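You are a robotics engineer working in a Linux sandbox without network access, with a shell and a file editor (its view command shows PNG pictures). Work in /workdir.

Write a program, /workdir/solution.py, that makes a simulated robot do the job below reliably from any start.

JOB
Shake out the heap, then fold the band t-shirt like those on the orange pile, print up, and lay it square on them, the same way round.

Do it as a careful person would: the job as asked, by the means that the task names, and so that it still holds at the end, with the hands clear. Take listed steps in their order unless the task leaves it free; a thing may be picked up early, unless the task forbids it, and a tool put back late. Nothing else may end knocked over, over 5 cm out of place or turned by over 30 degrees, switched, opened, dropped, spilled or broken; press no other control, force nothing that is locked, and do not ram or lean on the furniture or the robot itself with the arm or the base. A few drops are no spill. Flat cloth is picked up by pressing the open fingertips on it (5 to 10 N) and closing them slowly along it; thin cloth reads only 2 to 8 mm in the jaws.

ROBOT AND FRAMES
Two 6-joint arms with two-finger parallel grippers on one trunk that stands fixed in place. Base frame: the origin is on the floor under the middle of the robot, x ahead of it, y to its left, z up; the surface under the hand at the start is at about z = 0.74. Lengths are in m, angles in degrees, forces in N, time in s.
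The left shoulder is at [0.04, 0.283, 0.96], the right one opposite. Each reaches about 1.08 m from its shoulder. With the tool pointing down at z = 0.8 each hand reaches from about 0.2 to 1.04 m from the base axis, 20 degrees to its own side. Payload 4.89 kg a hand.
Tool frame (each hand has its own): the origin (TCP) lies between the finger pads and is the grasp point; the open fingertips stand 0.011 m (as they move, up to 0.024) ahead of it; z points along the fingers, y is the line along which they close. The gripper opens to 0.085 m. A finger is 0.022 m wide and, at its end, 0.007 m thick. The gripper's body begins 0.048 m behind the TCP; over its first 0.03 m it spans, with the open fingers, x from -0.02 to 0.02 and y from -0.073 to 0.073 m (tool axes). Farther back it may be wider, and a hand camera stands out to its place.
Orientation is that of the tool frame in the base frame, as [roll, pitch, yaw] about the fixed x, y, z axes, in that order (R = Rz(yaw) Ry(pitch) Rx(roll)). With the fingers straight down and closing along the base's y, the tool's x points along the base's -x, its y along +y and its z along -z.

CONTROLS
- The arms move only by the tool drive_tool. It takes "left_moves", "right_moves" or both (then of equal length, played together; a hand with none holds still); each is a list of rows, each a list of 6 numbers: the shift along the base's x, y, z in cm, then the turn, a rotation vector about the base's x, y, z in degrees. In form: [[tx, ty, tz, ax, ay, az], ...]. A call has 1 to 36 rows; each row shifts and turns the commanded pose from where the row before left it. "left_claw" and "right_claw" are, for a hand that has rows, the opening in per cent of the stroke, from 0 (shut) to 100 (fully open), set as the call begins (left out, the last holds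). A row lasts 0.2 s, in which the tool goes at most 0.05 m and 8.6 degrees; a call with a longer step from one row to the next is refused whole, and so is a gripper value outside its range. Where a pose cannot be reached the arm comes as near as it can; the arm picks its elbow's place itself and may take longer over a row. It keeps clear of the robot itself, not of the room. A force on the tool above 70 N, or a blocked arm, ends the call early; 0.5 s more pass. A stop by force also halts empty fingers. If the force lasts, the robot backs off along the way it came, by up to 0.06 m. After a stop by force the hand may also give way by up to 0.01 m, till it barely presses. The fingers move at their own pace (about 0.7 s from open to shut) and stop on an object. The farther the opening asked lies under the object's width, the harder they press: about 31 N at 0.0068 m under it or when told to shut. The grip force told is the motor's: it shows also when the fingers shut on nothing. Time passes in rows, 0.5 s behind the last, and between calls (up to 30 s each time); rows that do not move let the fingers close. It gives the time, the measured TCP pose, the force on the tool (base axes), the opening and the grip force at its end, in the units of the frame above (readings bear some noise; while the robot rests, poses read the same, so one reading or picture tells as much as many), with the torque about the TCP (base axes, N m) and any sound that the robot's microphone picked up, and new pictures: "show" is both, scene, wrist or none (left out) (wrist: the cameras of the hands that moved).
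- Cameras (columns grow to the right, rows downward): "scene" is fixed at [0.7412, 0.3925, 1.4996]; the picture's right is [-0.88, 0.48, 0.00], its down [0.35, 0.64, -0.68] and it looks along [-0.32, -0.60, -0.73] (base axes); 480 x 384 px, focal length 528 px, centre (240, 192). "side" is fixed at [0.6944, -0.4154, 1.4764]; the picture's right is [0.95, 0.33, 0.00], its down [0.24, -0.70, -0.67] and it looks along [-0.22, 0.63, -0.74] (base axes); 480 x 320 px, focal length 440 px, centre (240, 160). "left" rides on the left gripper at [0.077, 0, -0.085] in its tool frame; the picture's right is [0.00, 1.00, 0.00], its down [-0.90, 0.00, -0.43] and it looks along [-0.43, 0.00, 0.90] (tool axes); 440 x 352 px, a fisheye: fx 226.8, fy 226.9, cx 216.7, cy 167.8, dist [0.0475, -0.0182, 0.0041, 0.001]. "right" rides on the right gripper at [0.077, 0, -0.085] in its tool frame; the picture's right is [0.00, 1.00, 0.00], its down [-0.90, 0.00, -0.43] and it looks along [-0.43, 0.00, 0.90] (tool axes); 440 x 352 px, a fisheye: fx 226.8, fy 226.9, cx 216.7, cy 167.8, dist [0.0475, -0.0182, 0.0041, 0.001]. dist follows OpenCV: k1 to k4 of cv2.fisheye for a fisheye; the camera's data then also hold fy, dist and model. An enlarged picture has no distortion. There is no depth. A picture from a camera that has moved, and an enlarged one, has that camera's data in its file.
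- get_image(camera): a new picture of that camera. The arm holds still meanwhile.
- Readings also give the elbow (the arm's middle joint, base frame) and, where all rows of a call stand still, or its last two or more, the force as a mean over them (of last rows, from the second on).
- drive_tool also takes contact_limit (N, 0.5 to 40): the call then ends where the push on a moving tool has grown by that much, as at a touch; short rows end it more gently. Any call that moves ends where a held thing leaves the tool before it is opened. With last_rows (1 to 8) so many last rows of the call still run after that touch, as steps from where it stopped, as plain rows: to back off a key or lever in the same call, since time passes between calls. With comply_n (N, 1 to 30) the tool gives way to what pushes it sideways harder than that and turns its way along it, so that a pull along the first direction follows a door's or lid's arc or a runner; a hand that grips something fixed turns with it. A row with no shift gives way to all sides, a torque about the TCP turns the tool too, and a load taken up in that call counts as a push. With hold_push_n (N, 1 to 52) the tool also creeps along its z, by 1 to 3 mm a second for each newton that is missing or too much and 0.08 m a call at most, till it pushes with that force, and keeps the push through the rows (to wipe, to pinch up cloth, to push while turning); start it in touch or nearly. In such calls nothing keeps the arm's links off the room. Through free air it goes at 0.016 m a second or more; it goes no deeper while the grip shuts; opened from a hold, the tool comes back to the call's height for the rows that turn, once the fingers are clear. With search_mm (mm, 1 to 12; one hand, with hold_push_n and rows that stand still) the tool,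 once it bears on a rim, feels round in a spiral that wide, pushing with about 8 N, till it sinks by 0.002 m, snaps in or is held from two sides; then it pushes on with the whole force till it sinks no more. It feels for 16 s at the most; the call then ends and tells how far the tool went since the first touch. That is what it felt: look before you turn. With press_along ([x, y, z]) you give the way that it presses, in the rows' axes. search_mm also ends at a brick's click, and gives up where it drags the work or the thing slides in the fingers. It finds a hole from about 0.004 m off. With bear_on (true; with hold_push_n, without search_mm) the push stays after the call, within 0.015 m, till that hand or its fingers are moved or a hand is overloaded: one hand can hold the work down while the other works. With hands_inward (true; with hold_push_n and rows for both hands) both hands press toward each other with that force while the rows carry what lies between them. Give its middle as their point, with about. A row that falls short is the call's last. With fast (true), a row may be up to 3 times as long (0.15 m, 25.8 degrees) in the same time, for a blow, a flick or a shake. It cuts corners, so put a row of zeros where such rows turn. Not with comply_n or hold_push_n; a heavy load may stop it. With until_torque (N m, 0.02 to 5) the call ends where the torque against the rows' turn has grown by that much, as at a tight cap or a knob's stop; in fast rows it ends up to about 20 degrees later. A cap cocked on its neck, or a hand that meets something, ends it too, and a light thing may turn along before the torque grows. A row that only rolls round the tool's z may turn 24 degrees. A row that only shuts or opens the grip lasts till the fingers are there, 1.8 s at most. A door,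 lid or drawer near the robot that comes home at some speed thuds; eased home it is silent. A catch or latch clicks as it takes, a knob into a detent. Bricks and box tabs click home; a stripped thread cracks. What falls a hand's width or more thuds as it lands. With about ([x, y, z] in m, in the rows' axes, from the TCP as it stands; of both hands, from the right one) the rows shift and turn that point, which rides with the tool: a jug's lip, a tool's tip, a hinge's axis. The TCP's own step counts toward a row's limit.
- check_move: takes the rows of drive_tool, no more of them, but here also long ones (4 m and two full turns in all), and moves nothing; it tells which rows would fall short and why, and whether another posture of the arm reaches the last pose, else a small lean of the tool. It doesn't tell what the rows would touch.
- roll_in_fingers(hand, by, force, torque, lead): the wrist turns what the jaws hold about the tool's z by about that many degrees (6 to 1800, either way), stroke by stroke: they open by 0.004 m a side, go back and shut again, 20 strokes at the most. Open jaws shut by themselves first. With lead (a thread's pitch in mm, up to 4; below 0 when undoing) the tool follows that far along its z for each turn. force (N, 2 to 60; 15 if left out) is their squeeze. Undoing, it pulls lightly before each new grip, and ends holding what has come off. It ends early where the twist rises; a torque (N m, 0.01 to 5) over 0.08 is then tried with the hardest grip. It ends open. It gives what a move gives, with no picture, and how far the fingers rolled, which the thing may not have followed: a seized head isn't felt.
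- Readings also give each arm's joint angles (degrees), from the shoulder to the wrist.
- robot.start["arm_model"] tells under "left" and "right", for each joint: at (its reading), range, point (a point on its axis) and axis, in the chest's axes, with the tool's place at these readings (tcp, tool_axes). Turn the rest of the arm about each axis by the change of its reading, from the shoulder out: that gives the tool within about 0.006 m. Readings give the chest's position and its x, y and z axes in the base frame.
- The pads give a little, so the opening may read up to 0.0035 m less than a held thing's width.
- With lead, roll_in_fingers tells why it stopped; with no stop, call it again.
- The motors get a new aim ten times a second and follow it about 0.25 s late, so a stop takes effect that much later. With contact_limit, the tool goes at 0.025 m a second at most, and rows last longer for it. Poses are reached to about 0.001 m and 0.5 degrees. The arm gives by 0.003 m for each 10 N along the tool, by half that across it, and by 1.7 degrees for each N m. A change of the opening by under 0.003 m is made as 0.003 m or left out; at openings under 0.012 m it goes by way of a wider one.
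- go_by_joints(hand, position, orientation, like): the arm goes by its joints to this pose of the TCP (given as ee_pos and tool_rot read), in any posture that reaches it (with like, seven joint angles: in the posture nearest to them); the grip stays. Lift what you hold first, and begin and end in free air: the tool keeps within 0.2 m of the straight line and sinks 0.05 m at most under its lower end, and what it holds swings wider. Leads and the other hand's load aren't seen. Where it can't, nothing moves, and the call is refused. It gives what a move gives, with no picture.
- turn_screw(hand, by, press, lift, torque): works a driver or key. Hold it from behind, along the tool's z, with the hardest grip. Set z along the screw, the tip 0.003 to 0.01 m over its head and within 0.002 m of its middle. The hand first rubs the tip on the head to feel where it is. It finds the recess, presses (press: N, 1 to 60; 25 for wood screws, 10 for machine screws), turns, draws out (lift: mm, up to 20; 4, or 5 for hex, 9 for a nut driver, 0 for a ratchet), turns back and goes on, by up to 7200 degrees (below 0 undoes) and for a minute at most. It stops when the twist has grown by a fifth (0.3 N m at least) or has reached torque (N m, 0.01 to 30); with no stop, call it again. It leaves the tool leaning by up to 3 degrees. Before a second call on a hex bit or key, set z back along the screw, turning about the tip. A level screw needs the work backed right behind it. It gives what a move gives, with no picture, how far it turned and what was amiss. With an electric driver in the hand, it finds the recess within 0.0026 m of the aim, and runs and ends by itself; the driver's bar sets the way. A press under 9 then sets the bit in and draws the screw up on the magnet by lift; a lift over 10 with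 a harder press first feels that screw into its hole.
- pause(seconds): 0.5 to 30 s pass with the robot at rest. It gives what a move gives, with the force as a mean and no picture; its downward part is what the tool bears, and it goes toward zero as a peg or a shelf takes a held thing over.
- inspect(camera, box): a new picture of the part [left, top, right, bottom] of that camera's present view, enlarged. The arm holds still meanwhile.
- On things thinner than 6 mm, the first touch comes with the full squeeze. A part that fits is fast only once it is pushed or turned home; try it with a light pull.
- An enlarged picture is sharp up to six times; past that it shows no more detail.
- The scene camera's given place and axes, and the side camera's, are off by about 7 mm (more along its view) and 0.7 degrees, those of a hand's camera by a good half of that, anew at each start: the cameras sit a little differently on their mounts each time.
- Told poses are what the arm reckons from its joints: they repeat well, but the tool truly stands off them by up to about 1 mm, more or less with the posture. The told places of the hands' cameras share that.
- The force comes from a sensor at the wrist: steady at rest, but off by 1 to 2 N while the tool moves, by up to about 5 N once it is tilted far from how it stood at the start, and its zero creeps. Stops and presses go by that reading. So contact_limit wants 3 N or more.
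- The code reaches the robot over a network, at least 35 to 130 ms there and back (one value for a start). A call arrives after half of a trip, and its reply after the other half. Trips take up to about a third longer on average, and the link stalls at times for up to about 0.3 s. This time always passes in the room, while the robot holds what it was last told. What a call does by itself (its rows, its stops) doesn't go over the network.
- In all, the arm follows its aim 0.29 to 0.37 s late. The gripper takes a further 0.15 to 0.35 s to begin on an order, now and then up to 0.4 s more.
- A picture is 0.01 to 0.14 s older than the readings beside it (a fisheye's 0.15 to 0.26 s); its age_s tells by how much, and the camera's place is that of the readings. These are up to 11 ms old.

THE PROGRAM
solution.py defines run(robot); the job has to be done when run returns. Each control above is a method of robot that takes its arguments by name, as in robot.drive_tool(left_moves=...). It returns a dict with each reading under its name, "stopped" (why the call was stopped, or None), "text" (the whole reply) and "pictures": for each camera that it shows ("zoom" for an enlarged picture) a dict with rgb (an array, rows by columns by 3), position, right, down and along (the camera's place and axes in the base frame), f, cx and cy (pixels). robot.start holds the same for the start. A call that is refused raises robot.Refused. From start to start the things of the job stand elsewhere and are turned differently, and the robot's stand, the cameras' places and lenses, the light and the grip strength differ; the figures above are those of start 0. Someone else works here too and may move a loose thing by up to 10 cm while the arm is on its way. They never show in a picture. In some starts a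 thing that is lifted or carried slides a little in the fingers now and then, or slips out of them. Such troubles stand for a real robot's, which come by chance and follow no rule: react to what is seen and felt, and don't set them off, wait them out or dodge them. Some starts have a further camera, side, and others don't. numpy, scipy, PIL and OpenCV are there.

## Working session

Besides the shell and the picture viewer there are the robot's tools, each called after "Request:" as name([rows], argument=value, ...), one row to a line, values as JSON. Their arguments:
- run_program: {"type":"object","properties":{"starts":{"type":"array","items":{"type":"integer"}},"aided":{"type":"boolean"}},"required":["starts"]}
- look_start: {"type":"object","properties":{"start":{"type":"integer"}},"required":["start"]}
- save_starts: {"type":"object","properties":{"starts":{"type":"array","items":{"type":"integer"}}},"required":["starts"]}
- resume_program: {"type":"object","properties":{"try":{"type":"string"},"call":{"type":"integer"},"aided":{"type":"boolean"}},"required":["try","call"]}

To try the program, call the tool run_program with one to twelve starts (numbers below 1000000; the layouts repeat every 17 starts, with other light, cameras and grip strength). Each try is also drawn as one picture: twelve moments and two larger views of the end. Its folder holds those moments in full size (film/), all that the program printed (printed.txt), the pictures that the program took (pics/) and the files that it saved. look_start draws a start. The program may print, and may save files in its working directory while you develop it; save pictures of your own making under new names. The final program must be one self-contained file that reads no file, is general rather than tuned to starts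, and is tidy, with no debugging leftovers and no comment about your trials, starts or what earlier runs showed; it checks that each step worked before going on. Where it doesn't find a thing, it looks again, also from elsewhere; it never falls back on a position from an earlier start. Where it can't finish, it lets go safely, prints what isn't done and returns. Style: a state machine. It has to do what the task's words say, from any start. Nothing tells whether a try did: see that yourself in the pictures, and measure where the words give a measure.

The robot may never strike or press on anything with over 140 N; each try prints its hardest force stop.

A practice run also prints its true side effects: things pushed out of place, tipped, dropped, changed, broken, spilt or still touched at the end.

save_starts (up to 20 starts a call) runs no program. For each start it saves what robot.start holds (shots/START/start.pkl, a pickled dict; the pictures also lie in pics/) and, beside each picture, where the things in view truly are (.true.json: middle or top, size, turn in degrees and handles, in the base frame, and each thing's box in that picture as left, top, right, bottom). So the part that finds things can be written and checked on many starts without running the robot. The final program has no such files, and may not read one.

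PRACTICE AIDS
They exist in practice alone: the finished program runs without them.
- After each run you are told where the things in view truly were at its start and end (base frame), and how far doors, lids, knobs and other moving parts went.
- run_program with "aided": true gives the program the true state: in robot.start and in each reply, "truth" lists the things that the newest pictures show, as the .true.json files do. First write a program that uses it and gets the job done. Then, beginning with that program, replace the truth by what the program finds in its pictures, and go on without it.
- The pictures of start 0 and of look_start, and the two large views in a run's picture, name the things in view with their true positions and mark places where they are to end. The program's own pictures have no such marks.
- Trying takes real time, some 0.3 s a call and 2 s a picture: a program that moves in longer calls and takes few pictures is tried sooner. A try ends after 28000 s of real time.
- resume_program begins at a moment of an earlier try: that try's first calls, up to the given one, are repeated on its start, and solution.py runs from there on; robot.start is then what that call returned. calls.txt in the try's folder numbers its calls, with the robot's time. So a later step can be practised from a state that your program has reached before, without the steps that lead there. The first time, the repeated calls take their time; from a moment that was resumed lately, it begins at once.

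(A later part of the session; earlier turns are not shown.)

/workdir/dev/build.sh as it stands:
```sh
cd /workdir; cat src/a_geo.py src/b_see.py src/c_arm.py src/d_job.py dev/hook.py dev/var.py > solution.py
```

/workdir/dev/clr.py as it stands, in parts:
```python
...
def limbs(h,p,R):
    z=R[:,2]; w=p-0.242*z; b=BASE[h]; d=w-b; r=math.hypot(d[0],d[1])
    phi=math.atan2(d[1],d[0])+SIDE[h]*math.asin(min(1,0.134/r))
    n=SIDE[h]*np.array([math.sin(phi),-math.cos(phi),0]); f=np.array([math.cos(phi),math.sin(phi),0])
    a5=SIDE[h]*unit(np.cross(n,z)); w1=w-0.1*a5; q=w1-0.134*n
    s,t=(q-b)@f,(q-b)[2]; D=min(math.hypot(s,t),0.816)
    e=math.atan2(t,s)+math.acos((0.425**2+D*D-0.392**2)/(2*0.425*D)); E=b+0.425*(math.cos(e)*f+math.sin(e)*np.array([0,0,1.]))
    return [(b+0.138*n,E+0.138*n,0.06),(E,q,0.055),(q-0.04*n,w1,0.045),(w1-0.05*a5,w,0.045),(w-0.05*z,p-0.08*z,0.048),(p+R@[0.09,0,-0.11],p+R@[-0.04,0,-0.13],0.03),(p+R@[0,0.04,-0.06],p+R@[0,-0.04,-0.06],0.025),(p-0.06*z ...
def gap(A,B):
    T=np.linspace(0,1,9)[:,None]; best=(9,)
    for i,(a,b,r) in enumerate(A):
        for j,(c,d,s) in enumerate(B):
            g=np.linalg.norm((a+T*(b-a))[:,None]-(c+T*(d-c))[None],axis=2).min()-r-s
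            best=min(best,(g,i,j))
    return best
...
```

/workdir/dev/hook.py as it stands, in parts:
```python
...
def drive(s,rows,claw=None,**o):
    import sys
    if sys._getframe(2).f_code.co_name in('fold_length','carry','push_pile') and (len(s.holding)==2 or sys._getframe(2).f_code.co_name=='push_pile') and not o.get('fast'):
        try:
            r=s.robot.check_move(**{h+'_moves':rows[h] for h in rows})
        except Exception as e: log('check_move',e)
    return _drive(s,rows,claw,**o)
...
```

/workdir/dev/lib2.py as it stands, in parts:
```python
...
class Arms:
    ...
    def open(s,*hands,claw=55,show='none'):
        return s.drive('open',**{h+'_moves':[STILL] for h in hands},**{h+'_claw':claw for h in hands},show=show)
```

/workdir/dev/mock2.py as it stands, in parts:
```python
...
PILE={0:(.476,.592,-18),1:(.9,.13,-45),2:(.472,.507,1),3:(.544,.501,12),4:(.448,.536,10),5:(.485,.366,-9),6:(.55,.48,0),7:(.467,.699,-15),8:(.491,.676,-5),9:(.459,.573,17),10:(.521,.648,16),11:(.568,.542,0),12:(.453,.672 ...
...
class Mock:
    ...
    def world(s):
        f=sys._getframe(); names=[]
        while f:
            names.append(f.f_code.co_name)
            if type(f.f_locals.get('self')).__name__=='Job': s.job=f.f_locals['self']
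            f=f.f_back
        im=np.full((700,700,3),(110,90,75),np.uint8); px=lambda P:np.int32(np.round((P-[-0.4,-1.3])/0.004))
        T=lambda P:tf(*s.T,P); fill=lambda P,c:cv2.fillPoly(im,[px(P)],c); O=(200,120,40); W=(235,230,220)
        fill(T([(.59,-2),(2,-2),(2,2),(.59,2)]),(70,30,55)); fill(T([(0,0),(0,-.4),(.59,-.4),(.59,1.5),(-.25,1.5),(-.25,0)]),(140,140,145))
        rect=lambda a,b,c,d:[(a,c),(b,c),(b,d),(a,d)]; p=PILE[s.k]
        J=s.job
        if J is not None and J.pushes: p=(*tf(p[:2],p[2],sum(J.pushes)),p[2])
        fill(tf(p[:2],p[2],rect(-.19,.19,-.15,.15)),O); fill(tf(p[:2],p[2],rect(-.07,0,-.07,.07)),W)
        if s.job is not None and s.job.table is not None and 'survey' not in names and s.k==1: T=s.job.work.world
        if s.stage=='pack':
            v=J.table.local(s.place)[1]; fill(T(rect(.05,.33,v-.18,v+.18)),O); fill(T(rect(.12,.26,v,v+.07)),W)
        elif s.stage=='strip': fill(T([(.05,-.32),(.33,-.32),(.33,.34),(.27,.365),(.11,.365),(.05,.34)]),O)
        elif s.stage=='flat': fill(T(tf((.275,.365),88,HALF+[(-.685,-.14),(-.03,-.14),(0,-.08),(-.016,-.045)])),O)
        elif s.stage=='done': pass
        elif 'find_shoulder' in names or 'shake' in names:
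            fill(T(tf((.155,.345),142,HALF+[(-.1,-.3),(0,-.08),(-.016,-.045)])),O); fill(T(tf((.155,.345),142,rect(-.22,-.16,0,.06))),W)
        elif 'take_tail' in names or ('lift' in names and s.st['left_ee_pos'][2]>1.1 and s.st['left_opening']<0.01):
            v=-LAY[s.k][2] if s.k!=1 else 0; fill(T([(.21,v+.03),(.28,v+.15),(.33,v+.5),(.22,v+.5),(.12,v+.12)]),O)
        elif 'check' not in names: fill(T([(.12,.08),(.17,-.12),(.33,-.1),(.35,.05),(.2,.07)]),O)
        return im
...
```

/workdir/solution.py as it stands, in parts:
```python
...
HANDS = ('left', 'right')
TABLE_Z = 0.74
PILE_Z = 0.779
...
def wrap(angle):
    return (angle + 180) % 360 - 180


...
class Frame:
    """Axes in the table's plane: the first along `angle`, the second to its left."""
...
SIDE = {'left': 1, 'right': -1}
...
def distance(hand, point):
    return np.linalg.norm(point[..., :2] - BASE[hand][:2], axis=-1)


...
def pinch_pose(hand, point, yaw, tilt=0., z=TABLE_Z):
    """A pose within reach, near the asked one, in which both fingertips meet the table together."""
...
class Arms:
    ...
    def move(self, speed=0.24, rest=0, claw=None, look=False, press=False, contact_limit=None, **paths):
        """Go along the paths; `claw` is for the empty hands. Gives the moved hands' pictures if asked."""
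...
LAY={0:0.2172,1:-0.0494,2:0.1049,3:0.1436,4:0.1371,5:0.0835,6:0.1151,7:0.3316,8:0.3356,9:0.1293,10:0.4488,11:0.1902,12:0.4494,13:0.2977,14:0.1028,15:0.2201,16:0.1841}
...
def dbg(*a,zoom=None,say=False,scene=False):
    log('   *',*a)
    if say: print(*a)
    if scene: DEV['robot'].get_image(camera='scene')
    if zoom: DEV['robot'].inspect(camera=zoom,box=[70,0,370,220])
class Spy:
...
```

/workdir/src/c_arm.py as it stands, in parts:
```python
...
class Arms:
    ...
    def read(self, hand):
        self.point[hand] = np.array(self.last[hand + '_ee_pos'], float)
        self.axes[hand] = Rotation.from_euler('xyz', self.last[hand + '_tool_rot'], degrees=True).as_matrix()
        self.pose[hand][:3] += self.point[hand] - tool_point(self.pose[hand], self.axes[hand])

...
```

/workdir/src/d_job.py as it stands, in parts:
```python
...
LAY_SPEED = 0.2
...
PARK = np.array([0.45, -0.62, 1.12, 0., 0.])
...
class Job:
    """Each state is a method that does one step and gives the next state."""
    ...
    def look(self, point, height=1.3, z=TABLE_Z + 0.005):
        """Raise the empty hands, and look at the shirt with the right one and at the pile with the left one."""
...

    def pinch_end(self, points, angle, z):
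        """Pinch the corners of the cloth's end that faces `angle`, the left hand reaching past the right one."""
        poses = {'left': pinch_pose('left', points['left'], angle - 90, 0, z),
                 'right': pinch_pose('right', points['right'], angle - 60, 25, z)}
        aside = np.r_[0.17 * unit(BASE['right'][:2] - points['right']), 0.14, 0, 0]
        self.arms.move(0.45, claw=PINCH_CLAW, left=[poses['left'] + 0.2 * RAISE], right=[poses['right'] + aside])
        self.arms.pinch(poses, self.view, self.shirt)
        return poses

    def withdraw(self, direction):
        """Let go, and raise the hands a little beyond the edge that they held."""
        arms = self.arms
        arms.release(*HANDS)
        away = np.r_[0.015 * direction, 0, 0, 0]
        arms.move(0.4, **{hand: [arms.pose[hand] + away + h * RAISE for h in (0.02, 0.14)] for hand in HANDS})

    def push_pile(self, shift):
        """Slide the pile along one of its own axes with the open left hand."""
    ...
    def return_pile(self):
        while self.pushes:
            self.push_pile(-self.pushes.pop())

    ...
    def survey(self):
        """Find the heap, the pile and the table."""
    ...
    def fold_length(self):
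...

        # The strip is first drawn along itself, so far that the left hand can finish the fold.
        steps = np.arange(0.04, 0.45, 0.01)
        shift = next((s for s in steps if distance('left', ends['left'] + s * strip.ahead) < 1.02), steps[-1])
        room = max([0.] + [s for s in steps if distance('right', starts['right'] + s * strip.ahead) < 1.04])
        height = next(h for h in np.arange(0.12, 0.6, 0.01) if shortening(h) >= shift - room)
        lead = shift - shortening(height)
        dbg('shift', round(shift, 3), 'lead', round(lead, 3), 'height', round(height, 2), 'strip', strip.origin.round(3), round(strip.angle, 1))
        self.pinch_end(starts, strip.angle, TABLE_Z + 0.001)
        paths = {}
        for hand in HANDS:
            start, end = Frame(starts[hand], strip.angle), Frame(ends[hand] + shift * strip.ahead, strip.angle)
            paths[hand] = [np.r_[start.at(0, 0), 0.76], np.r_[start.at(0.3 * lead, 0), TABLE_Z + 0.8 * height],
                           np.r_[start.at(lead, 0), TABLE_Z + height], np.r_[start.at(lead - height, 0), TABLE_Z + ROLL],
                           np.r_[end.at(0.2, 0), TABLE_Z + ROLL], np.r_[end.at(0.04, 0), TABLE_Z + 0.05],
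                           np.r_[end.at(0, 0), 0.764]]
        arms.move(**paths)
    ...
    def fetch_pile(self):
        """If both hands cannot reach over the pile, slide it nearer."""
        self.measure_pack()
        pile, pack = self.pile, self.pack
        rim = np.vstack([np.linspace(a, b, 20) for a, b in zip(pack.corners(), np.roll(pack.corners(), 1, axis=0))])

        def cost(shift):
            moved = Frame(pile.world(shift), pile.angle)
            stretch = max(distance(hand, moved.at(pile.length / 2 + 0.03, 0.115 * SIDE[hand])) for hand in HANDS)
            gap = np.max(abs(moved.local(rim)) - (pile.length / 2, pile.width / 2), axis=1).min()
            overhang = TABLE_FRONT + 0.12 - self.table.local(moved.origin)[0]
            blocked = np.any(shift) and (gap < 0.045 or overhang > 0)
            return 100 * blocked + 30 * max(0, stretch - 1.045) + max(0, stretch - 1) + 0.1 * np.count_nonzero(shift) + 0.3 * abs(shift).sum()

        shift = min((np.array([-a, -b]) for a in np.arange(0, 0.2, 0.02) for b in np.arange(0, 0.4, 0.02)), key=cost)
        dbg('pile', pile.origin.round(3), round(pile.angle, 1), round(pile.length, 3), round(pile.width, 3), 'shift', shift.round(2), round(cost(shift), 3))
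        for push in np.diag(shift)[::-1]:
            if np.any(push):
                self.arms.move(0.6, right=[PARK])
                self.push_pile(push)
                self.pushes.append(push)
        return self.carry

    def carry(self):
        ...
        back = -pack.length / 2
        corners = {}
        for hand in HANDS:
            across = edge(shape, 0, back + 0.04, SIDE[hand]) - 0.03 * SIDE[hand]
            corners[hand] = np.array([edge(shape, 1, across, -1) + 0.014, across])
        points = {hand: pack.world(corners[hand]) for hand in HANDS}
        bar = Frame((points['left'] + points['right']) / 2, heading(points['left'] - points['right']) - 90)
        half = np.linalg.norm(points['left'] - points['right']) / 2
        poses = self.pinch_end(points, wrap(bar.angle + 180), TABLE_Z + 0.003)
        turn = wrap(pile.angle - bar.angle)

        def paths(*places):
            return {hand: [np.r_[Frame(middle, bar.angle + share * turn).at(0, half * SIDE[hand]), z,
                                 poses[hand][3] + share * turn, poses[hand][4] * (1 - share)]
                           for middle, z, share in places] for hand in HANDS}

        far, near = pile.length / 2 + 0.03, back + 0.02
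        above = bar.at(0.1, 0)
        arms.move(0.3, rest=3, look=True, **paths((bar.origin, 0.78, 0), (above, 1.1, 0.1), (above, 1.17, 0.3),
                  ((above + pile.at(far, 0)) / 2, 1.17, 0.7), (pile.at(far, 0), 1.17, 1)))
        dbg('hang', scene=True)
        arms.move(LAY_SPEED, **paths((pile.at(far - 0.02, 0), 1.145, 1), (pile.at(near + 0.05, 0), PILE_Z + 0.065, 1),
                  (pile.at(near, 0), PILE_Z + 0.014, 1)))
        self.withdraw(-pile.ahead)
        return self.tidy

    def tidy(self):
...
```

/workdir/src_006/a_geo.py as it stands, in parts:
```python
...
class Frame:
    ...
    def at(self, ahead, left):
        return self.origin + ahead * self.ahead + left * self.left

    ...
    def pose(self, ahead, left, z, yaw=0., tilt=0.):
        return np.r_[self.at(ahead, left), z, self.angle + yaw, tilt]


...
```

View /workdir/runs/006_start9/film.png

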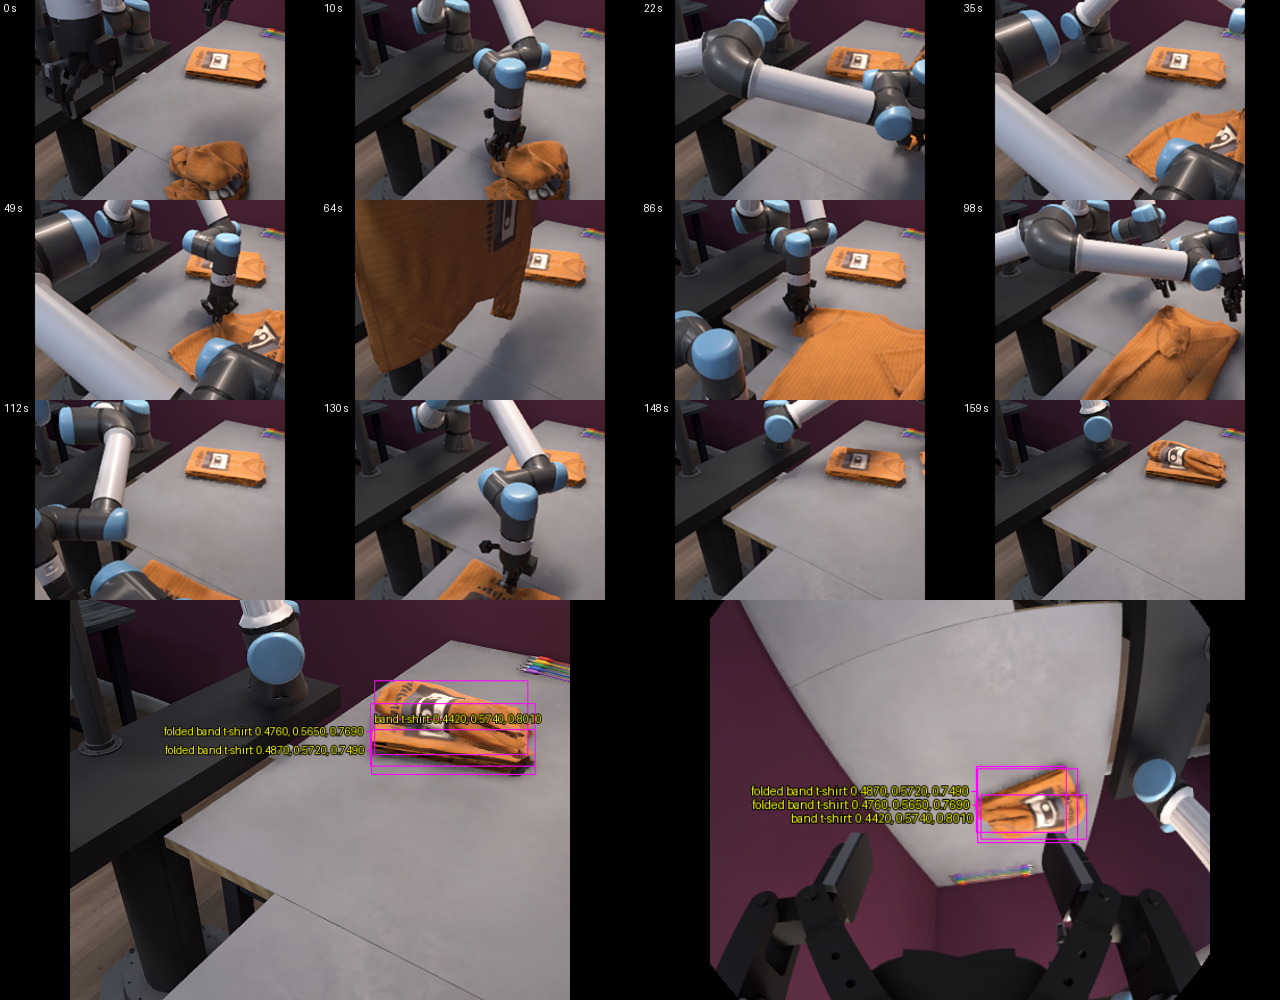

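```bash
cd /workdir/dev; cat > g1.py <<'E'
import sys,numpy as np
g={}; exec(open('/workdir/src/a_geo.py').read()+open('/workdir/src/b_see.py').read()+open('/workdir/src/c_arm.py').read(),g)
from clr import limbs,gap
from mock2 import PILE
F=g['Frame']; 
def state(h,pose):
    l=g['lean_for'](h,pose); A=g['tool_axes'](h,pose,l); p=g['tool_point'](pose,A); return limbs(h,p,A),l,g['extension'](h,pose,l)[0],np.degrees(np.arccos(-A[2,2])),(p+A@[0.115,0,-0.09])[2]
for k,sh in ((0,0),(2,0),(5,0),(7,-.12),(8,-.18),(12,-.16),(13,-.24),(4,-.1),(15,-.24),(9,-.24)):
    p=PILE[k]; P=F(p[:2],p[2]); P=F(P.at(0,sh),p[2]); o=[]
    for yaw,tilt in ((120,0),(120,30),(135,25),(135,35),(150,30)):
        L=state('left',P.pose(-.16,.11,.793,90,0)); R=state('right',P.pose(-.16,-.11,.793,yaw,tilt)); gp=gap(L[0],R[0])
        o.append(f"{gp[0]:.3f}({gp[1]}{gp[2]}) l{R[1]:2d} tot{R[3]:.0f} c{R[4]:.2f}")
    print(k,' | '.join(o))
E
python g1.py
```

```text
0 -0.060(02) l21 tot21 c0.87 | -0.004(03) l 0 tot30 c0.84 | 0.001(03) l 0 tot25 c0.85 | 0.029(03) l 0 tot35 c0.83 | 0.033(03) l 3 tot32 c0.84
2 -0.004(02) l 0 tot0 c0.91 | 0.063(05) l 0 tot30 c0.84 | 0.063(05) l 0 tot25 c0.85 | 0.081(05) l 0 tot35 c0.83 | 0.079(05) l 0 tot30 c0.84
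5 0.044(55) l 0 tot0 c0.91 | 0.099(05) l 0 tot30 c0.84 | 0.093(54) l 0 tot25 c0.85 | 0.107(54) l 0 tot35 c0.83 | 0.087(56) l 0 tot30 c0.84
7 -0.077(03) l15 tot15 c0.88 | -0.023(03) l 0 tot30 c0.84 | -0.017(03) l 0 tot25 c0.85 | 0.016(03) l 0 tot35 c0.83 | 0.012(03) l 0 tot30 c0.84
8 -0.012(02) l 0 tot0 c0.91 | 0.053(04) l 0 tot30 c0.84 | 0.057(05) l 0 tot25 c0.85 | 0.072(06) l 0 tot35 c0.83 | 0.072(05) l 0 tot30 c0.84
12 -0.038(03) l 0 tot0 c0.91 | 0.021(05) l 0 tot30 c0.84 | 0.023(05) l 0 tot25 c0.85 | 0.039(05) l 0 tot35 c0.83 | 0.038(05) l 0 tot30 c0.84
13 -0.001(03) l 0 tot0 c0.91 | 0.058(05) l 0 tot30 c0.84 | 0.056(05) l 0 tot25 c0.85 | 0.076(05) l 0 tot35 c0.83 | 0.072(05) l 0 tot30 c0.84
4 0.048(05) l 0 tot0 c0.91 | 0.110(05) l 0 tot30 c0.84 | 0.094(56) l 0 tot25 c0.85 | 0.105(56) l 0 tot35 c0.83 | 0.086(56) l 0 tot30 c0.84
15 0.039(55) l 0 tot0 c0.91 | 0.100(54) l 0 tot30 c0.84 | 0.087(54) l 0 tot25 c0.85 | 0.101(54) l 0 tot35 c0.83 | 0.082(56) l 0 tot30 c0.84
9 0.039(55) l 0 tot0 c0.91 | 0.096(54) l 0 tot30 c0.84 | 0.083(54) l 0 tot25 c0.85 | 0.096(56) l 0 tot35 c0.83 | 0.076(56) l 0 tot30 c0.84
```

```bash
cd /workdir; python - <<'E'
s=open('src/d_job.py').read()
s=s.replace("pinch_pose('right', points['right'], angle - 60, 25, z)}","pinch_pose('right', points['right'], angle - 90 + skew, 28, z)}")
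s=s.replace("def pinch_end(self, points, angle, z):","def pinch_end(self, points, angle, skew, z):")
s=s.replace("self.pinch_end(starts, strip.angle, TABLE_Z + 0.001)","self.pinch_end(starts, strip.angle, 30, TABLE_Z + 0.001)")
s=s.replace("self.pinch_end(points, wrap(bar.angle + 180), TABLE_Z + 0.003)","self.pinch_end(points, wrap(bar.angle + 180), 45, TABLE_Z + 0.003)")
s=s.replace("poses[hand][4] * (1 - share)]","poses[hand][4] * (1 - share) + share * tilts[hand]]")
s=s.replace("        turn = wrap(pile.angle - bar.angle)\n","        turn = wrap(pile.angle - bar.angle)\n        tilts = {'left': 0, 'right': 35}  # this keeps the right wrist off the left shoulder\n")
s=s.replace("""            blocked = np.any(shift) and (gap < 0.045 or overhang > 0)
            return 100 * blocked + 30 * max(0, stretch - 1.045) + max(0, stretch - 1) + 0.1""","""            blocked = np.any(shift) and (gap < 0.045 or overhang > 0)
            cramped = 0.24 - distance('left', moved.at(0.02 - pile.length / 2, -0.115))
            return 100 * blocked + 30 * max(0, stretch - 1.045) + 5 * max(0, cramped) + max(0, stretch - 1) + 0.1""")
open('src/d_job.py','w').write(s)
E
sh dev/build.sh; cd dev; python mock2.py 0 2 3 4 5 6 7 8 9 10 11 12 13 14 15 16 | grep -v '^final' | grep -v shift.0
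cat > dry.py <<'E'

SH={0:(0,0),7:(0,-.16),13:(0,-.22),10:(0,-.24),16:(-.16,0),9:(0,-.2),12:(0,-.16),6:(0,0)}
def run(robot):
    y=robot.start['left_ee_pos'][1]; k=min(LAY,key=lambda k:abs(LAY[k]-y)); DEV['robot']=Spy(robot)
    job=Job(DEV['robot']); job.survey(); arms=job.arms
    def rep(t):
        job.look(job.shirt); p=job.pile; dbg(t,p.origin.round(3),round(p.angle,1),round(p.length,3),round(p.width,3),say=True)
    rep('first')
    push=np.array(SH[k],float)
    try:
        if push.any():
            arms.move(0.6,right=[PARK]); job.push_pile(push); job.pushes.append(push); dbg('pushed',scene=True); rep('pushed')
        pile=job.pile
        def paths(*pl): return {h:[pile.pose(a,0.112*SIDE[h],z,90 if h=='left' else 135,0 if h=='left' else 35) for a,z in pl] for h in HANDS}
        far,near=pile.length/2+0.03,-0.16
        def carry():
            arms.move(0.4,claw=0,**paths((far,1.17))); dbg('hang',scene=True)
            arms.move(0.2,**paths((far-0.02,1.145),(near+0.05,PILE_Z+0.065),(near,PILE_Z+0.014))); dbg('laid',scene=True)
            job.withdraw(-pile.ahead)
        carry()
    except Trouble as t: dbg('TROUBLE',t,say=True)
    arms.move(0.6,right=[PARK]); job.return_pile(); rep('back')
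E
cd ..; cat dev/dry.py >> solution.py; cd dev; python mock2.py 0 7 13 10 16 9
```

```text
0 clock 100.0 cpu 1.1
    * pile [0.47  0.592] -17.7 0.365 0.286 shift [-0. -0.] 0.018
    [52] carry n15 clk 93.2 (+3.7) rea ... ff 20 GAP 0.028 (0, 3)
    [53] carry/withdraw/release/claws ... ff 0 GAP 0.028 (0, 3)
    [54] carry/withdraw n3 clk 95.5 (+ ... ff 0 GAP 0.015 (0, 3)
    [55] tidy n10 clk 98.2 (+2.7) real ... ff 0 GAP -0.002 (0, 6)
2 clock 99.5 cpu 1.0
    * pile [0.467 0.507] 1.2 0.363 0.288 shift [-0. -0.] 0.026
    [49] carry n24 clk 89.5 (+5.5) rea ... ff 20  FAR 0.814
3 clock 117.0 cpu 1.1
    * pile [0.539 0.501] 11.6 0.363 0.289 shift [-0.   -0.18] 0.16
    [47] fetch_pile/push_pile n4 clk 8 ... ff 0  LOW 0.773
    [49] fetch_pile/push_pile n10 clk ... ff 0  LOW 0.773
4 clock 115.7 cpu 1.1
    * pile [0.443 0.536] 9.8 0.361 0.289 shift [-0.  -0.1] 0.131
5 clock 98.2 cpu 1.0
    * pile [0.479 0.366] -9.2 0.364 0.288 shift [-0. -0.] 0.0
6 clock 99.3 cpu 1.1
    * pile [0.545 0.48 ] 0.0 0.357 0.288 shift [-0. -0.] 0.121
    [49] carry n22 clk 89.2 (+5.2) rea ... ff 20  FAR 0.835
    [52] carry n14 clk 92.8 (+3.6) rea ... ff 20  FAR 0.816
7 clock 116.5 cpu 1.1
    * pile [0.462 0.699] -15.3 0.363 0.289 shift [-0.   -0.08] 0.179
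    [56] carry n24 clk 97.8 (+5.6) rea ... ff 20  FAR 0.816
    [59] carry n23 clk 103.1 (+5.3) re ... ff 20 GAP 0.003 (0, 3) FAR 0.810
    [60] carry/withdraw/release/claws ... ff 0 GAP 0.003 (0, 3)
    [61] carry/withdraw n3 clk 105.3 ( ... ff 0 GAP -0.009 (0, 3)
    [62] tidy n11 clk 108.2 (+2.9) rea ... ff 0 GAP -0.029 (0, 6)
    [65] tidy/return_pile/push_pile n4 ... ff 0  LOW 0.773
    [67] tidy/return_pile/push_pile n6 ... ff 0  LOW 0.773
8 clock 115.8 cpu 1.1
    * pile [0.485 0.676] -4.8 0.365 0.287 shift [-0.   -0.18] 0.156
    [61] carry/withdraw n3 clk 104.3 ( ... ff 0 GAP 0.022 (0, 6)
    [65] tidy/return_pile/push_pile n4 ... ff 0  LOW 0.773
    [67] tidy/return_pile/push_pile n1 ... ff 0  LOW 0.773
9 clock 119.2 cpu 1.2
    * pile [0.453 0.572] 17.0 0.363 0.288 shift [-0.   -0.24] 0.172
10 clock 118.0 cpu 1.2
    * pile [0.515 0.648] 15.7 0.365 0.288 shift [-0.   -0.34] 0.244
    [56] carry n21 clk 98.8 (+5.0) rea ... ff 20  FAR 0.824
11 clock 115.2 cpu 1.2
    * pile [0.561 0.542] 0.0 0.363 0.282 shift [-0.   -0.14] 0.146
12 clock 117.0 cpu 1.2
    * pile [0.448 0.672] -3.2 0.365 0.29 shift [-0.   -0.28] 0.184
    [61] carry/withdraw n3 clk 104.1 ( ... ff 0 GAP 0.029 (0, 7)
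13 clock 116.8 cpu 1.2
    * pile [0.461 0.723] 0.0 0.357 0.288 shift [-0.   -0.24] 0.172
    [65] tidy/return_pile/push_pile n4 ... ff 0  LOW 0.773
    [67] tidy/return_pile/push_pile n1 ... ff 0  LOW 0.773
14 clock 98.8 cpu 1.1
    * pile [0.521 0.402] 0.0 0.357 0.285 shift [-0. -0.] 0.0
15 clock 118.0 cpu 1.1
    * pile [0.473 0.573] 18.0 0.362 0.289 shift [-0.   -0.28] 0.188
16 clock 115.5 cpu 1.2
    [39] fold_length n26 clk 71.7 (+6. ... ff 20 GAP 0.029 (3, 5)
    * pile [0.669 0.418] 10.1 0.366 0.289 shift [-0.16 -0.  ] 0.149
first [0.471 0.592] -17.6 0.365 0.286Traceback (most recent call last):
  File "/workdir/dev/mock2.py", line 78, in <module>
    g={}; exec(open('/workdir/solution.py').read(),g); m=Mock(k); t=time.time(); g['run'](m); g['LOG'].close(); print(k,'clock',m.st['clock'],'cpu',round(time.time()-t,1))
                                                                                 ~~~~~~~~^^^
  File "<string>", line 982, in run
  File "<string>", line 967, in rep
  File "<string>", line 548, in look
  File "<string>", line 530, in see_shirt
Trouble: the shirt is not in sight
```

```bash
cd /workdir; python - <<'E'
s=open('src/d_job.py').read()
a=s.index("        tilts = {'left': 0"); b=s.index("        self.withdraw(-pile.ahead)")
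s=s[:a]+'''
        def paths(*places):
            return {hand: [np.r_[Frame(middle, bar.angle + share * turn).at(0, half * SIDE[hand]), z,
                                 poses[hand][3] + share * turn, poses[hand][4] * (1 - share) + tilt * (hand == 'right')]
                           for middle, z, share, tilt in places] for hand in HANDS}

        far, near = pile.length / 2 + 0.03, back + 0.02
        above = bar.at(0.1, 0)
        arms.move(0.3, rest=3, look=True, **paths((bar.origin, 0.78, 0, 0), (above, 1.1, 0.1, 0), (above, 1.17, 0.3, 0),
                  ((above + pile.at(far, 0)) / 2, 1.17, 0.7, 0), (pile.at(far, 0), 1.17, 1, 0)))
        dbg('hang', scene=True)
        # The right hand tilts on its way, which keeps its wrist off the left shoulder.
        arms.move(LAY_SPEED, **paths((pile.at(far - 0.02, 0), 1.145, 1, 0), (pile.at(near + 0.05, 0), PILE_Z + 0.065, 1, 35),
                  (pile.at(near, 0), PILE_Z + 0.014, 1, 35)))
'''+s[b:]
s=s.replace("""        self.arms.move(0.6, right=[PARK])
        self.return_pile()
        pile = self.pile
""","""        self.arms.move(0.6, right=[self.arms.pose['right'] + (0.12, -0.2, 0.05, 0, 0), PARK])
        self.return_pile()
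        pile = self.pile
""")
open('src/d_job.py','w').write(s)
s=open('dev/dry.py').read()
s=s.replace("0 if h=='left' else 35) for a,z in pl]","0 if h=='left' or a>0 else 35) for a,z in pl]")
s=s.replace("    arms.move(0.6,right=[PARK]); job.return_pile()","    arms.move(0.6,right=[arms.pose['right'] + (0.12, -0.2, 0.05, 0, 0),PARK]); job.return_pile()").replace("def carry():","def carry_():").replace("        carry()","        carry_()")
open('dev/dry.py','w').write(s)
s=open('dev/hook.py').read()
s=s.replace("'carry','push_pile') and (len(s.holding)==2 or sys._getframe(2).f_code.co_name=='push_pile')","'carry') and len(s.holding)==2")
open('dev/hook.py','w').write(s)
E
sh dev/build.sh; cd dev; python mock2.py 0 2 3 4 5 6 7 8 9 10 11 12 13 14 15 16 | grep -E 'clock|GAP|FAR'; cd ..;  cat dev/dry.py >> solution.py; cd dev; python mock2.py 0 7 13 10 16 9
```

```text
0 clock 100.0 cpu 1.2
    [52] carry n14 clk 93.0 (+3.5) rea ... ff 20 GAP 0.028 (0, 3)
    [53] carry/withdraw/release/claws ... ff 0 GAP 0.028 (0, 3)
    [54] carry/withdraw n3 clk 95.3 (+ ... ff 0 GAP 0.015 (0, 3)
2 clock 99.8 cpu 1.2
3 clock 117.2 cpu 1.2
4 clock 115.5 cpu 1.1
5 clock 98.3 cpu 1.1
6 clock 99.5 cpu 1.1
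7 clock 116.5 cpu 1.1
    [57] carry n23 clk 103.1 (+5.3) re ... ff 20 GAP 0.003 (0, 3)
    [58] carry/withdraw/release/claws ... ff 0 GAP 0.003 (0, 3)
    [59] carry/withdraw n3 clk 105.3 ( ... ff 0 GAP -0.009 (0, 3)
    [60] tidy n11 clk 108.2 (+2.9) rea ... ff 0 GAP 0.024 (0, 6)
8 clock 115.5 cpu 1.1
    [59] carry/withdraw n3 clk 104.1 ( ... ff 0 GAP 0.021 (0, 6)
9 clock 119.5 cpu 1.2
10 clock 118.5 cpu 1.2
11 clock 115.2 cpu 1.2
12 clock 117.0 cpu 1.1
    [59] carry/withdraw n3 clk 104.1 ( ... ff 0 GAP 0.029 (0, 7)
13 clock 116.5 cpu 1.1
14 clock 98.8 cpu 1.0
15 clock 118.0 cpu 1.1
16 clock 115.5 cpu 1.2
    [39] fold_length n26 clk 71.7 (+6. ... ff 20 GAP 0.029 (3, 5)
first [0.471 0.592] -17.6 0.365 0.286
back [0.471 0.592] -17.8 0.365 0.286
0 clock 18.2 cpu 0.2
    [6] carry_ n14 clk 10.6 (+3.6) rea ... ff 20 GAP 0.027 (0, 3)
    [8] carry_/withdraw/release/claws ... ff 0 GAP 0.027 (0, 3)
    [9] carry_/withdraw n3 clk 12.8 (+ ... ff 0 GAP 0.013 (0, 3)
first [0.462 0.699] -14.9 0.363 0.289
pushed [0.421 0.545] -14.7 0.364 0.289
back [0.461 0.699] -14.8 0.364 0.288
7 clock 36.2 cpu 0.3
    [13] carry_ n14 clk 21.9 (+3.6) re ... ff 20 GAP -0.008 (0, 4)
    [15] carry_/withdraw/release/claws ... ff 0 GAP -0.007 (0, 4)
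    [16] carry_/withdraw n3 clk 24.2 ( ... ff 0 GAP -0.040 (0, 6)
    [17]  n10 clk 26.9 (+2.7) real 0 | ... ff 0 GAP 0.013 (0, 6)
    [19] return_pile/push_pile n4 clk ... ff 0  LOW 0.773
    [20] return_pile/push_pile n9 clk ... ff 0  LOW 0.773
first [0.46  0.723] 0.0 0.36 0.288
pushed [0.46  0.504] 0.0 0.357 0.285
back [0.461 0.723] 0.0 0.357 0.288
13 clock 37.6 cpu 0.3
    [16] carry_/withdraw n3 clk 25.0 ( ... ff 0 GAP 0.026 (0, 6)
    [19] return_pile/push_pile n4 clk ... ff 0  LOW 0.773
    [20] return_pile/push_pile n12 clk ... ff 0  LOW 0.773
first [0.515 0.648] 15.7 0.365 0.287
pushed [0.582 0.416] 15.7 0.364 0.288
back [0.515 0.648] 15.9 0.365 0.287
10 clock 40.1 cpu 0.3
    [11] carry_ n7 clk 19.0 (+2.1) rea ... ff 20  FAR 0.822
first [0.669 0.418] 10.3 0.367 0.289
pushed [0.51 0.39] 10.0 0.364 0.292
back [0.668 0.418] 10.3 0.366 0.289
16 clock 35.5 cpu 0.3
first [0.453 0.573] 17.0 0.363 0.287
pushed [0.513 0.381] 17.0 0.364 0.287
back [0.453 0.572] 17.1 0.363 0.289
9 clock 37.6 cpu 0.3
```

Request:
run_program(starts=[0,7,13,10,16,9], aided=true)

```text
start 0: the program ran to its end; ended at 20 s after 12 calls; force stops 0; side effects: none; picture: runs/007_start0/film.png
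truly, at the start (base frame, m): band t-shirt middle [0.707, -0.049, 0.784], its own corners (two of the hem, then the upper outer ends) [[0.708, 0.045, 0.744], [0.725, -0.061, 0.742], [0.587, 0.043, 0.752], [0.773, 0.013, 0.741]], the middle of its top edge [0.665, -0.156, 0.744], 12% lying open
truly, at the end (base frame, m): band t-shirt middle [0.707, -0.049, 0.784], its own corners (two of the hem, then the upper outer ends) [[0.708, 0.045, 0.744], [0.725, -0.061, 0.742], [0.587, 0.043, 0.752], [0.773, 0.013, 0.741]], the middle of its top edge [0.665, -0.156, 0.744], 12% lying open; folded band t-shirt middle [0.483, 0.584, 0.769], turned -107.0 degrees; folded band t-shirt middle [0.497, 0.593, 0.749], turned -110.0 degrees
first [0.474 0.59 ] -17.8 0.342 0.271
TROUBLE a move ended early
back [0.475 0.589] -17.9 0.344 0.272

start 7: the program crashed; ended at 26 s after 16 calls; force stops 0; side effects: tee pile was pushed out of place; picture: runs/007_start7/film.png
truly, at the start (base frame, m): band t-shirt middle [0.706, 0.147, 0.784], its own corners (two of the hem, then the upper outer ends) [[0.686, 0.239, 0.744], [0.727, 0.139, 0.742], [0.568, 0.21, 0.752], [0.757, 0.223, 0.741]], the middle of its top edge [0.689, 0.033, 0.744], 12% lying open
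truly, at the end (base frame, m): band t-shirt middle [0.706, 0.147, 0.784], its own corners (two of the hem, then the upper outer ends) [[0.686, 0.239, 0.744], [0.727, 0.139, 0.742], [0.568, 0.21, 0.752], [0.757, 0.223, 0.741]], the middle of its top edge [0.689, 0.033, 0.744], 12% lying open; folded band t-shirt middle [0.431, 0.554, 0.769], turned -107.0 degrees; folded band t-shirt middle [0.45, 0.573, 0.749], turned -109.0 degrees
first [0.464 0.698] -15.3 0.354 0.28
pushed [0.427 0.557] -17.2 0.354 0.287
TROUBLE a move ended early
Traceback (most recent call last):
  File "solution.py", line 982, in run
    arms.move(0.6,right=[arms.pose['right'] + (0.12, -0.2, 0.05, 0, 0),PARK]); job.return_pile(); rep('back')
    ~~~~~~~~~^^^^^^^^^^^^^^^^^^^^^^^^^^^^^^^^^^^^^^^^^^^^^^^^^^^^^^^^^^^^^^^^
  File "solution.py", line 431, in move
    return self.move(0.2, 1, claw, look, **goals)
           ~~~~~~~~~^^^^^^^^^^^^^^^^^^^^^^^^^^^^^
  File "solution.py", line 432, in move
    raise Trouble('a move ended early')
<run_path>.Trouble: a move ended early

start 13: the program crashed; ended at 39 s after 20 calls; force stops 1, the hardest at 70 N; side effects: tee pile is still touched; picture: runs/007_start13/film.png
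truly, at the start (base frame, m): band t-shirt middle [0.681, 0.043, 0.784], its own corners (two of the hem, then the upper outer ends) [[0.677, 0.137, 0.744], [0.7, 0.032, 0.742], [0.556, 0.129, 0.752], [0.744, 0.109, 0.741]], the middle of its top edge [0.644, -0.066, 0.744], 12% lying open
truly, at the end (base frame, m): band t-shirt middle [0.681, 0.043, 0.784], its own corners (two of the hem, then the upper outer ends) [[0.677, 0.137, 0.744], [0.7, 0.032, 0.742], [0.556, 0.129, 0.752], [0.744, 0.109, 0.741]], the middle of its top edge [0.644, -0.066, 0.744], 12% lying open; folded band t-shirt middle [0.499, 0.687, 0.749], turned -91.0 degrees; folded band t-shirt middle [0.48, 0.711, 0.769], turned -90.0 degrees
first [0.468 0.722] -0.7 0.35 0.277
pushed [0.478 0.528] 0.0 0.351 0.294
Traceback (most recent call last):
  File "solution.py", line 982, in run
    arms.move(0.6,right=[arms.pose['right'] + (0.12, -0.2, 0.05, 0, 0),PARK]); job.return_pile(); rep('back')
                                                                               ~~~~~~~~~~~~~~~^^
  File "solution.py", line 592, in return_pile
    self.push_pile(-self.pushes.pop())
    ~~~~~~~~~~~~~~^^^^^^^^^^^^^^^^^^^^
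  File "solution.py", line 586, in push_pile
    arms.move(0.12, left=[np.r_[end, 0.735], np.r_[end - 0.02 * way, 0.74]])
    ~~~~~~~~~^^^^^^^^^^^^^^^^^^^^^^^^^^^^^^^^^^^^^^^^^^^^^^^^^^^^^^^^^^^^^^^
  File "solution.py", line 432, in move
    raise Trouble('a move ended early')
<run_path>.Trouble: a move ended early

start 10: the program ran to its end; ended at 21 s after 9 calls; force stops 1, the hardest at 70 N; side effects: tee pile was pushed out of place; picture: runs/007_start10/film.png
truly, at the start (base frame, m): band t-shirt middle [0.727, 0.054, 0.784], its own corners (two of the hem, then the upper outer ends) [[0.718, 0.147, 0.744], [0.747, 0.043, 0.742], [0.598, 0.132, 0.752], [0.786, 0.123, 0.741]], the middle of its top edge [0.697, -0.057, 0.744], 12% lying open; folded band t-shirt middle [0.531, 0.651, 0.769], turned -74.0 degrees; folded band t-shirt middle [0.543, 0.66, 0.749], turned -76.0 degrees
truly, at the end (base frame, m): band t-shirt middle [0.727, 0.054, 0.784], its own corners (two of the hem, then the upper outer ends) [[0.718, 0.147, 0.744], [0.747, 0.043, 0.742], [0.598, 0.132, 0.752], [0.786, 0.123, 0.741]], the middle of its top edge [0.697, -0.057, 0.744], 12% lying open
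first [0.522 0.649] 15.4 0.349 0.277
TROUBLE a move ended early
back [0.574 0.478] 15.8 0.348 0.308

start 16: the program ran to its end; ended at 44 s after 23 calls; force stops 0; side effects: none; picture: runs/007_start16/film.png
truly, at the start (base frame, m): band t-shirt middle [0.825, -0.162, 0.784], its own corners (two of the hem, then the upper outer ends) [[0.836, -0.068, 0.744], [0.841, -0.177, 0.742], [0.716, -0.057, 0.752], [0.898, -0.108, 0.741]], the middle of its top edge [0.771, -0.264, 0.744], 12% lying open; folded band t-shirt middle [0.674, 0.418, 0.769], turned -78.0 degrees
truly, at the end (base frame, m): band t-shirt middle [0.825, -0.162, 0.784], its own corners (two of the hem, then the upper outer ends) [[0.836, -0.068, 0.744], [0.841, -0.177, 0.742], [0.716, -0.057, 0.752], [0.898, -0.108, 0.741]], the middle of its top edge [0.771, -0.264, 0.744], 12% lying open; folded band t-shirt middle [0.668, 0.421, 0.769], turned -80.0 degrees; folded band t-shirt middle [0.66, 0.432, 0.749], turned -79.0 degrees
first [0.671 0.412] 11.9 0.352 0.281
pushed [0.533 0.386] 10.6 0.389 0.28
back [0.66  0.413] 11.3 0.362 0.285

start 9: the program ran to its end; ended at 17 s after 9 calls; force stops 1, the hardest at 70 N; side effects: tee pile was pushed out of place; picture: runs/007_start9/film.png
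truly, at the start (base frame, m): band t-shirt middle [0.705, -0.084, 0.784], its own corners (two of the hem, then the upper outer ends) [[0.687, 0.008, 0.744], [0.725, -0.093, 0.742], [0.569, -0.017, 0.752], [0.758, -0.01, 0.741]], the middle of its top edge [0.684, -0.197, 0.744], 12% lying open
truly, at the end (base frame, m): band t-shirt middle [0.705, -0.084, 0.784], its own corners (two of the hem, then the upper outer ends) [[0.687, 0.008, 0.744], [0.725, -0.093, 0.742], [0.569, -0.017, 0.752], [0.758, -0.01, 0.741]], the middle of its top edge [0.684, -0.197, 0.744], 12% lying open; folded band t-shirt middle [0.515, 0.442, 0.769], turned -72.0 degrees
first [0.461 0.57 ] 17.5 0.347 0.277
TROUBLE a move ended early
back [0.496 0.458] 17.6 0.348 0.298
```

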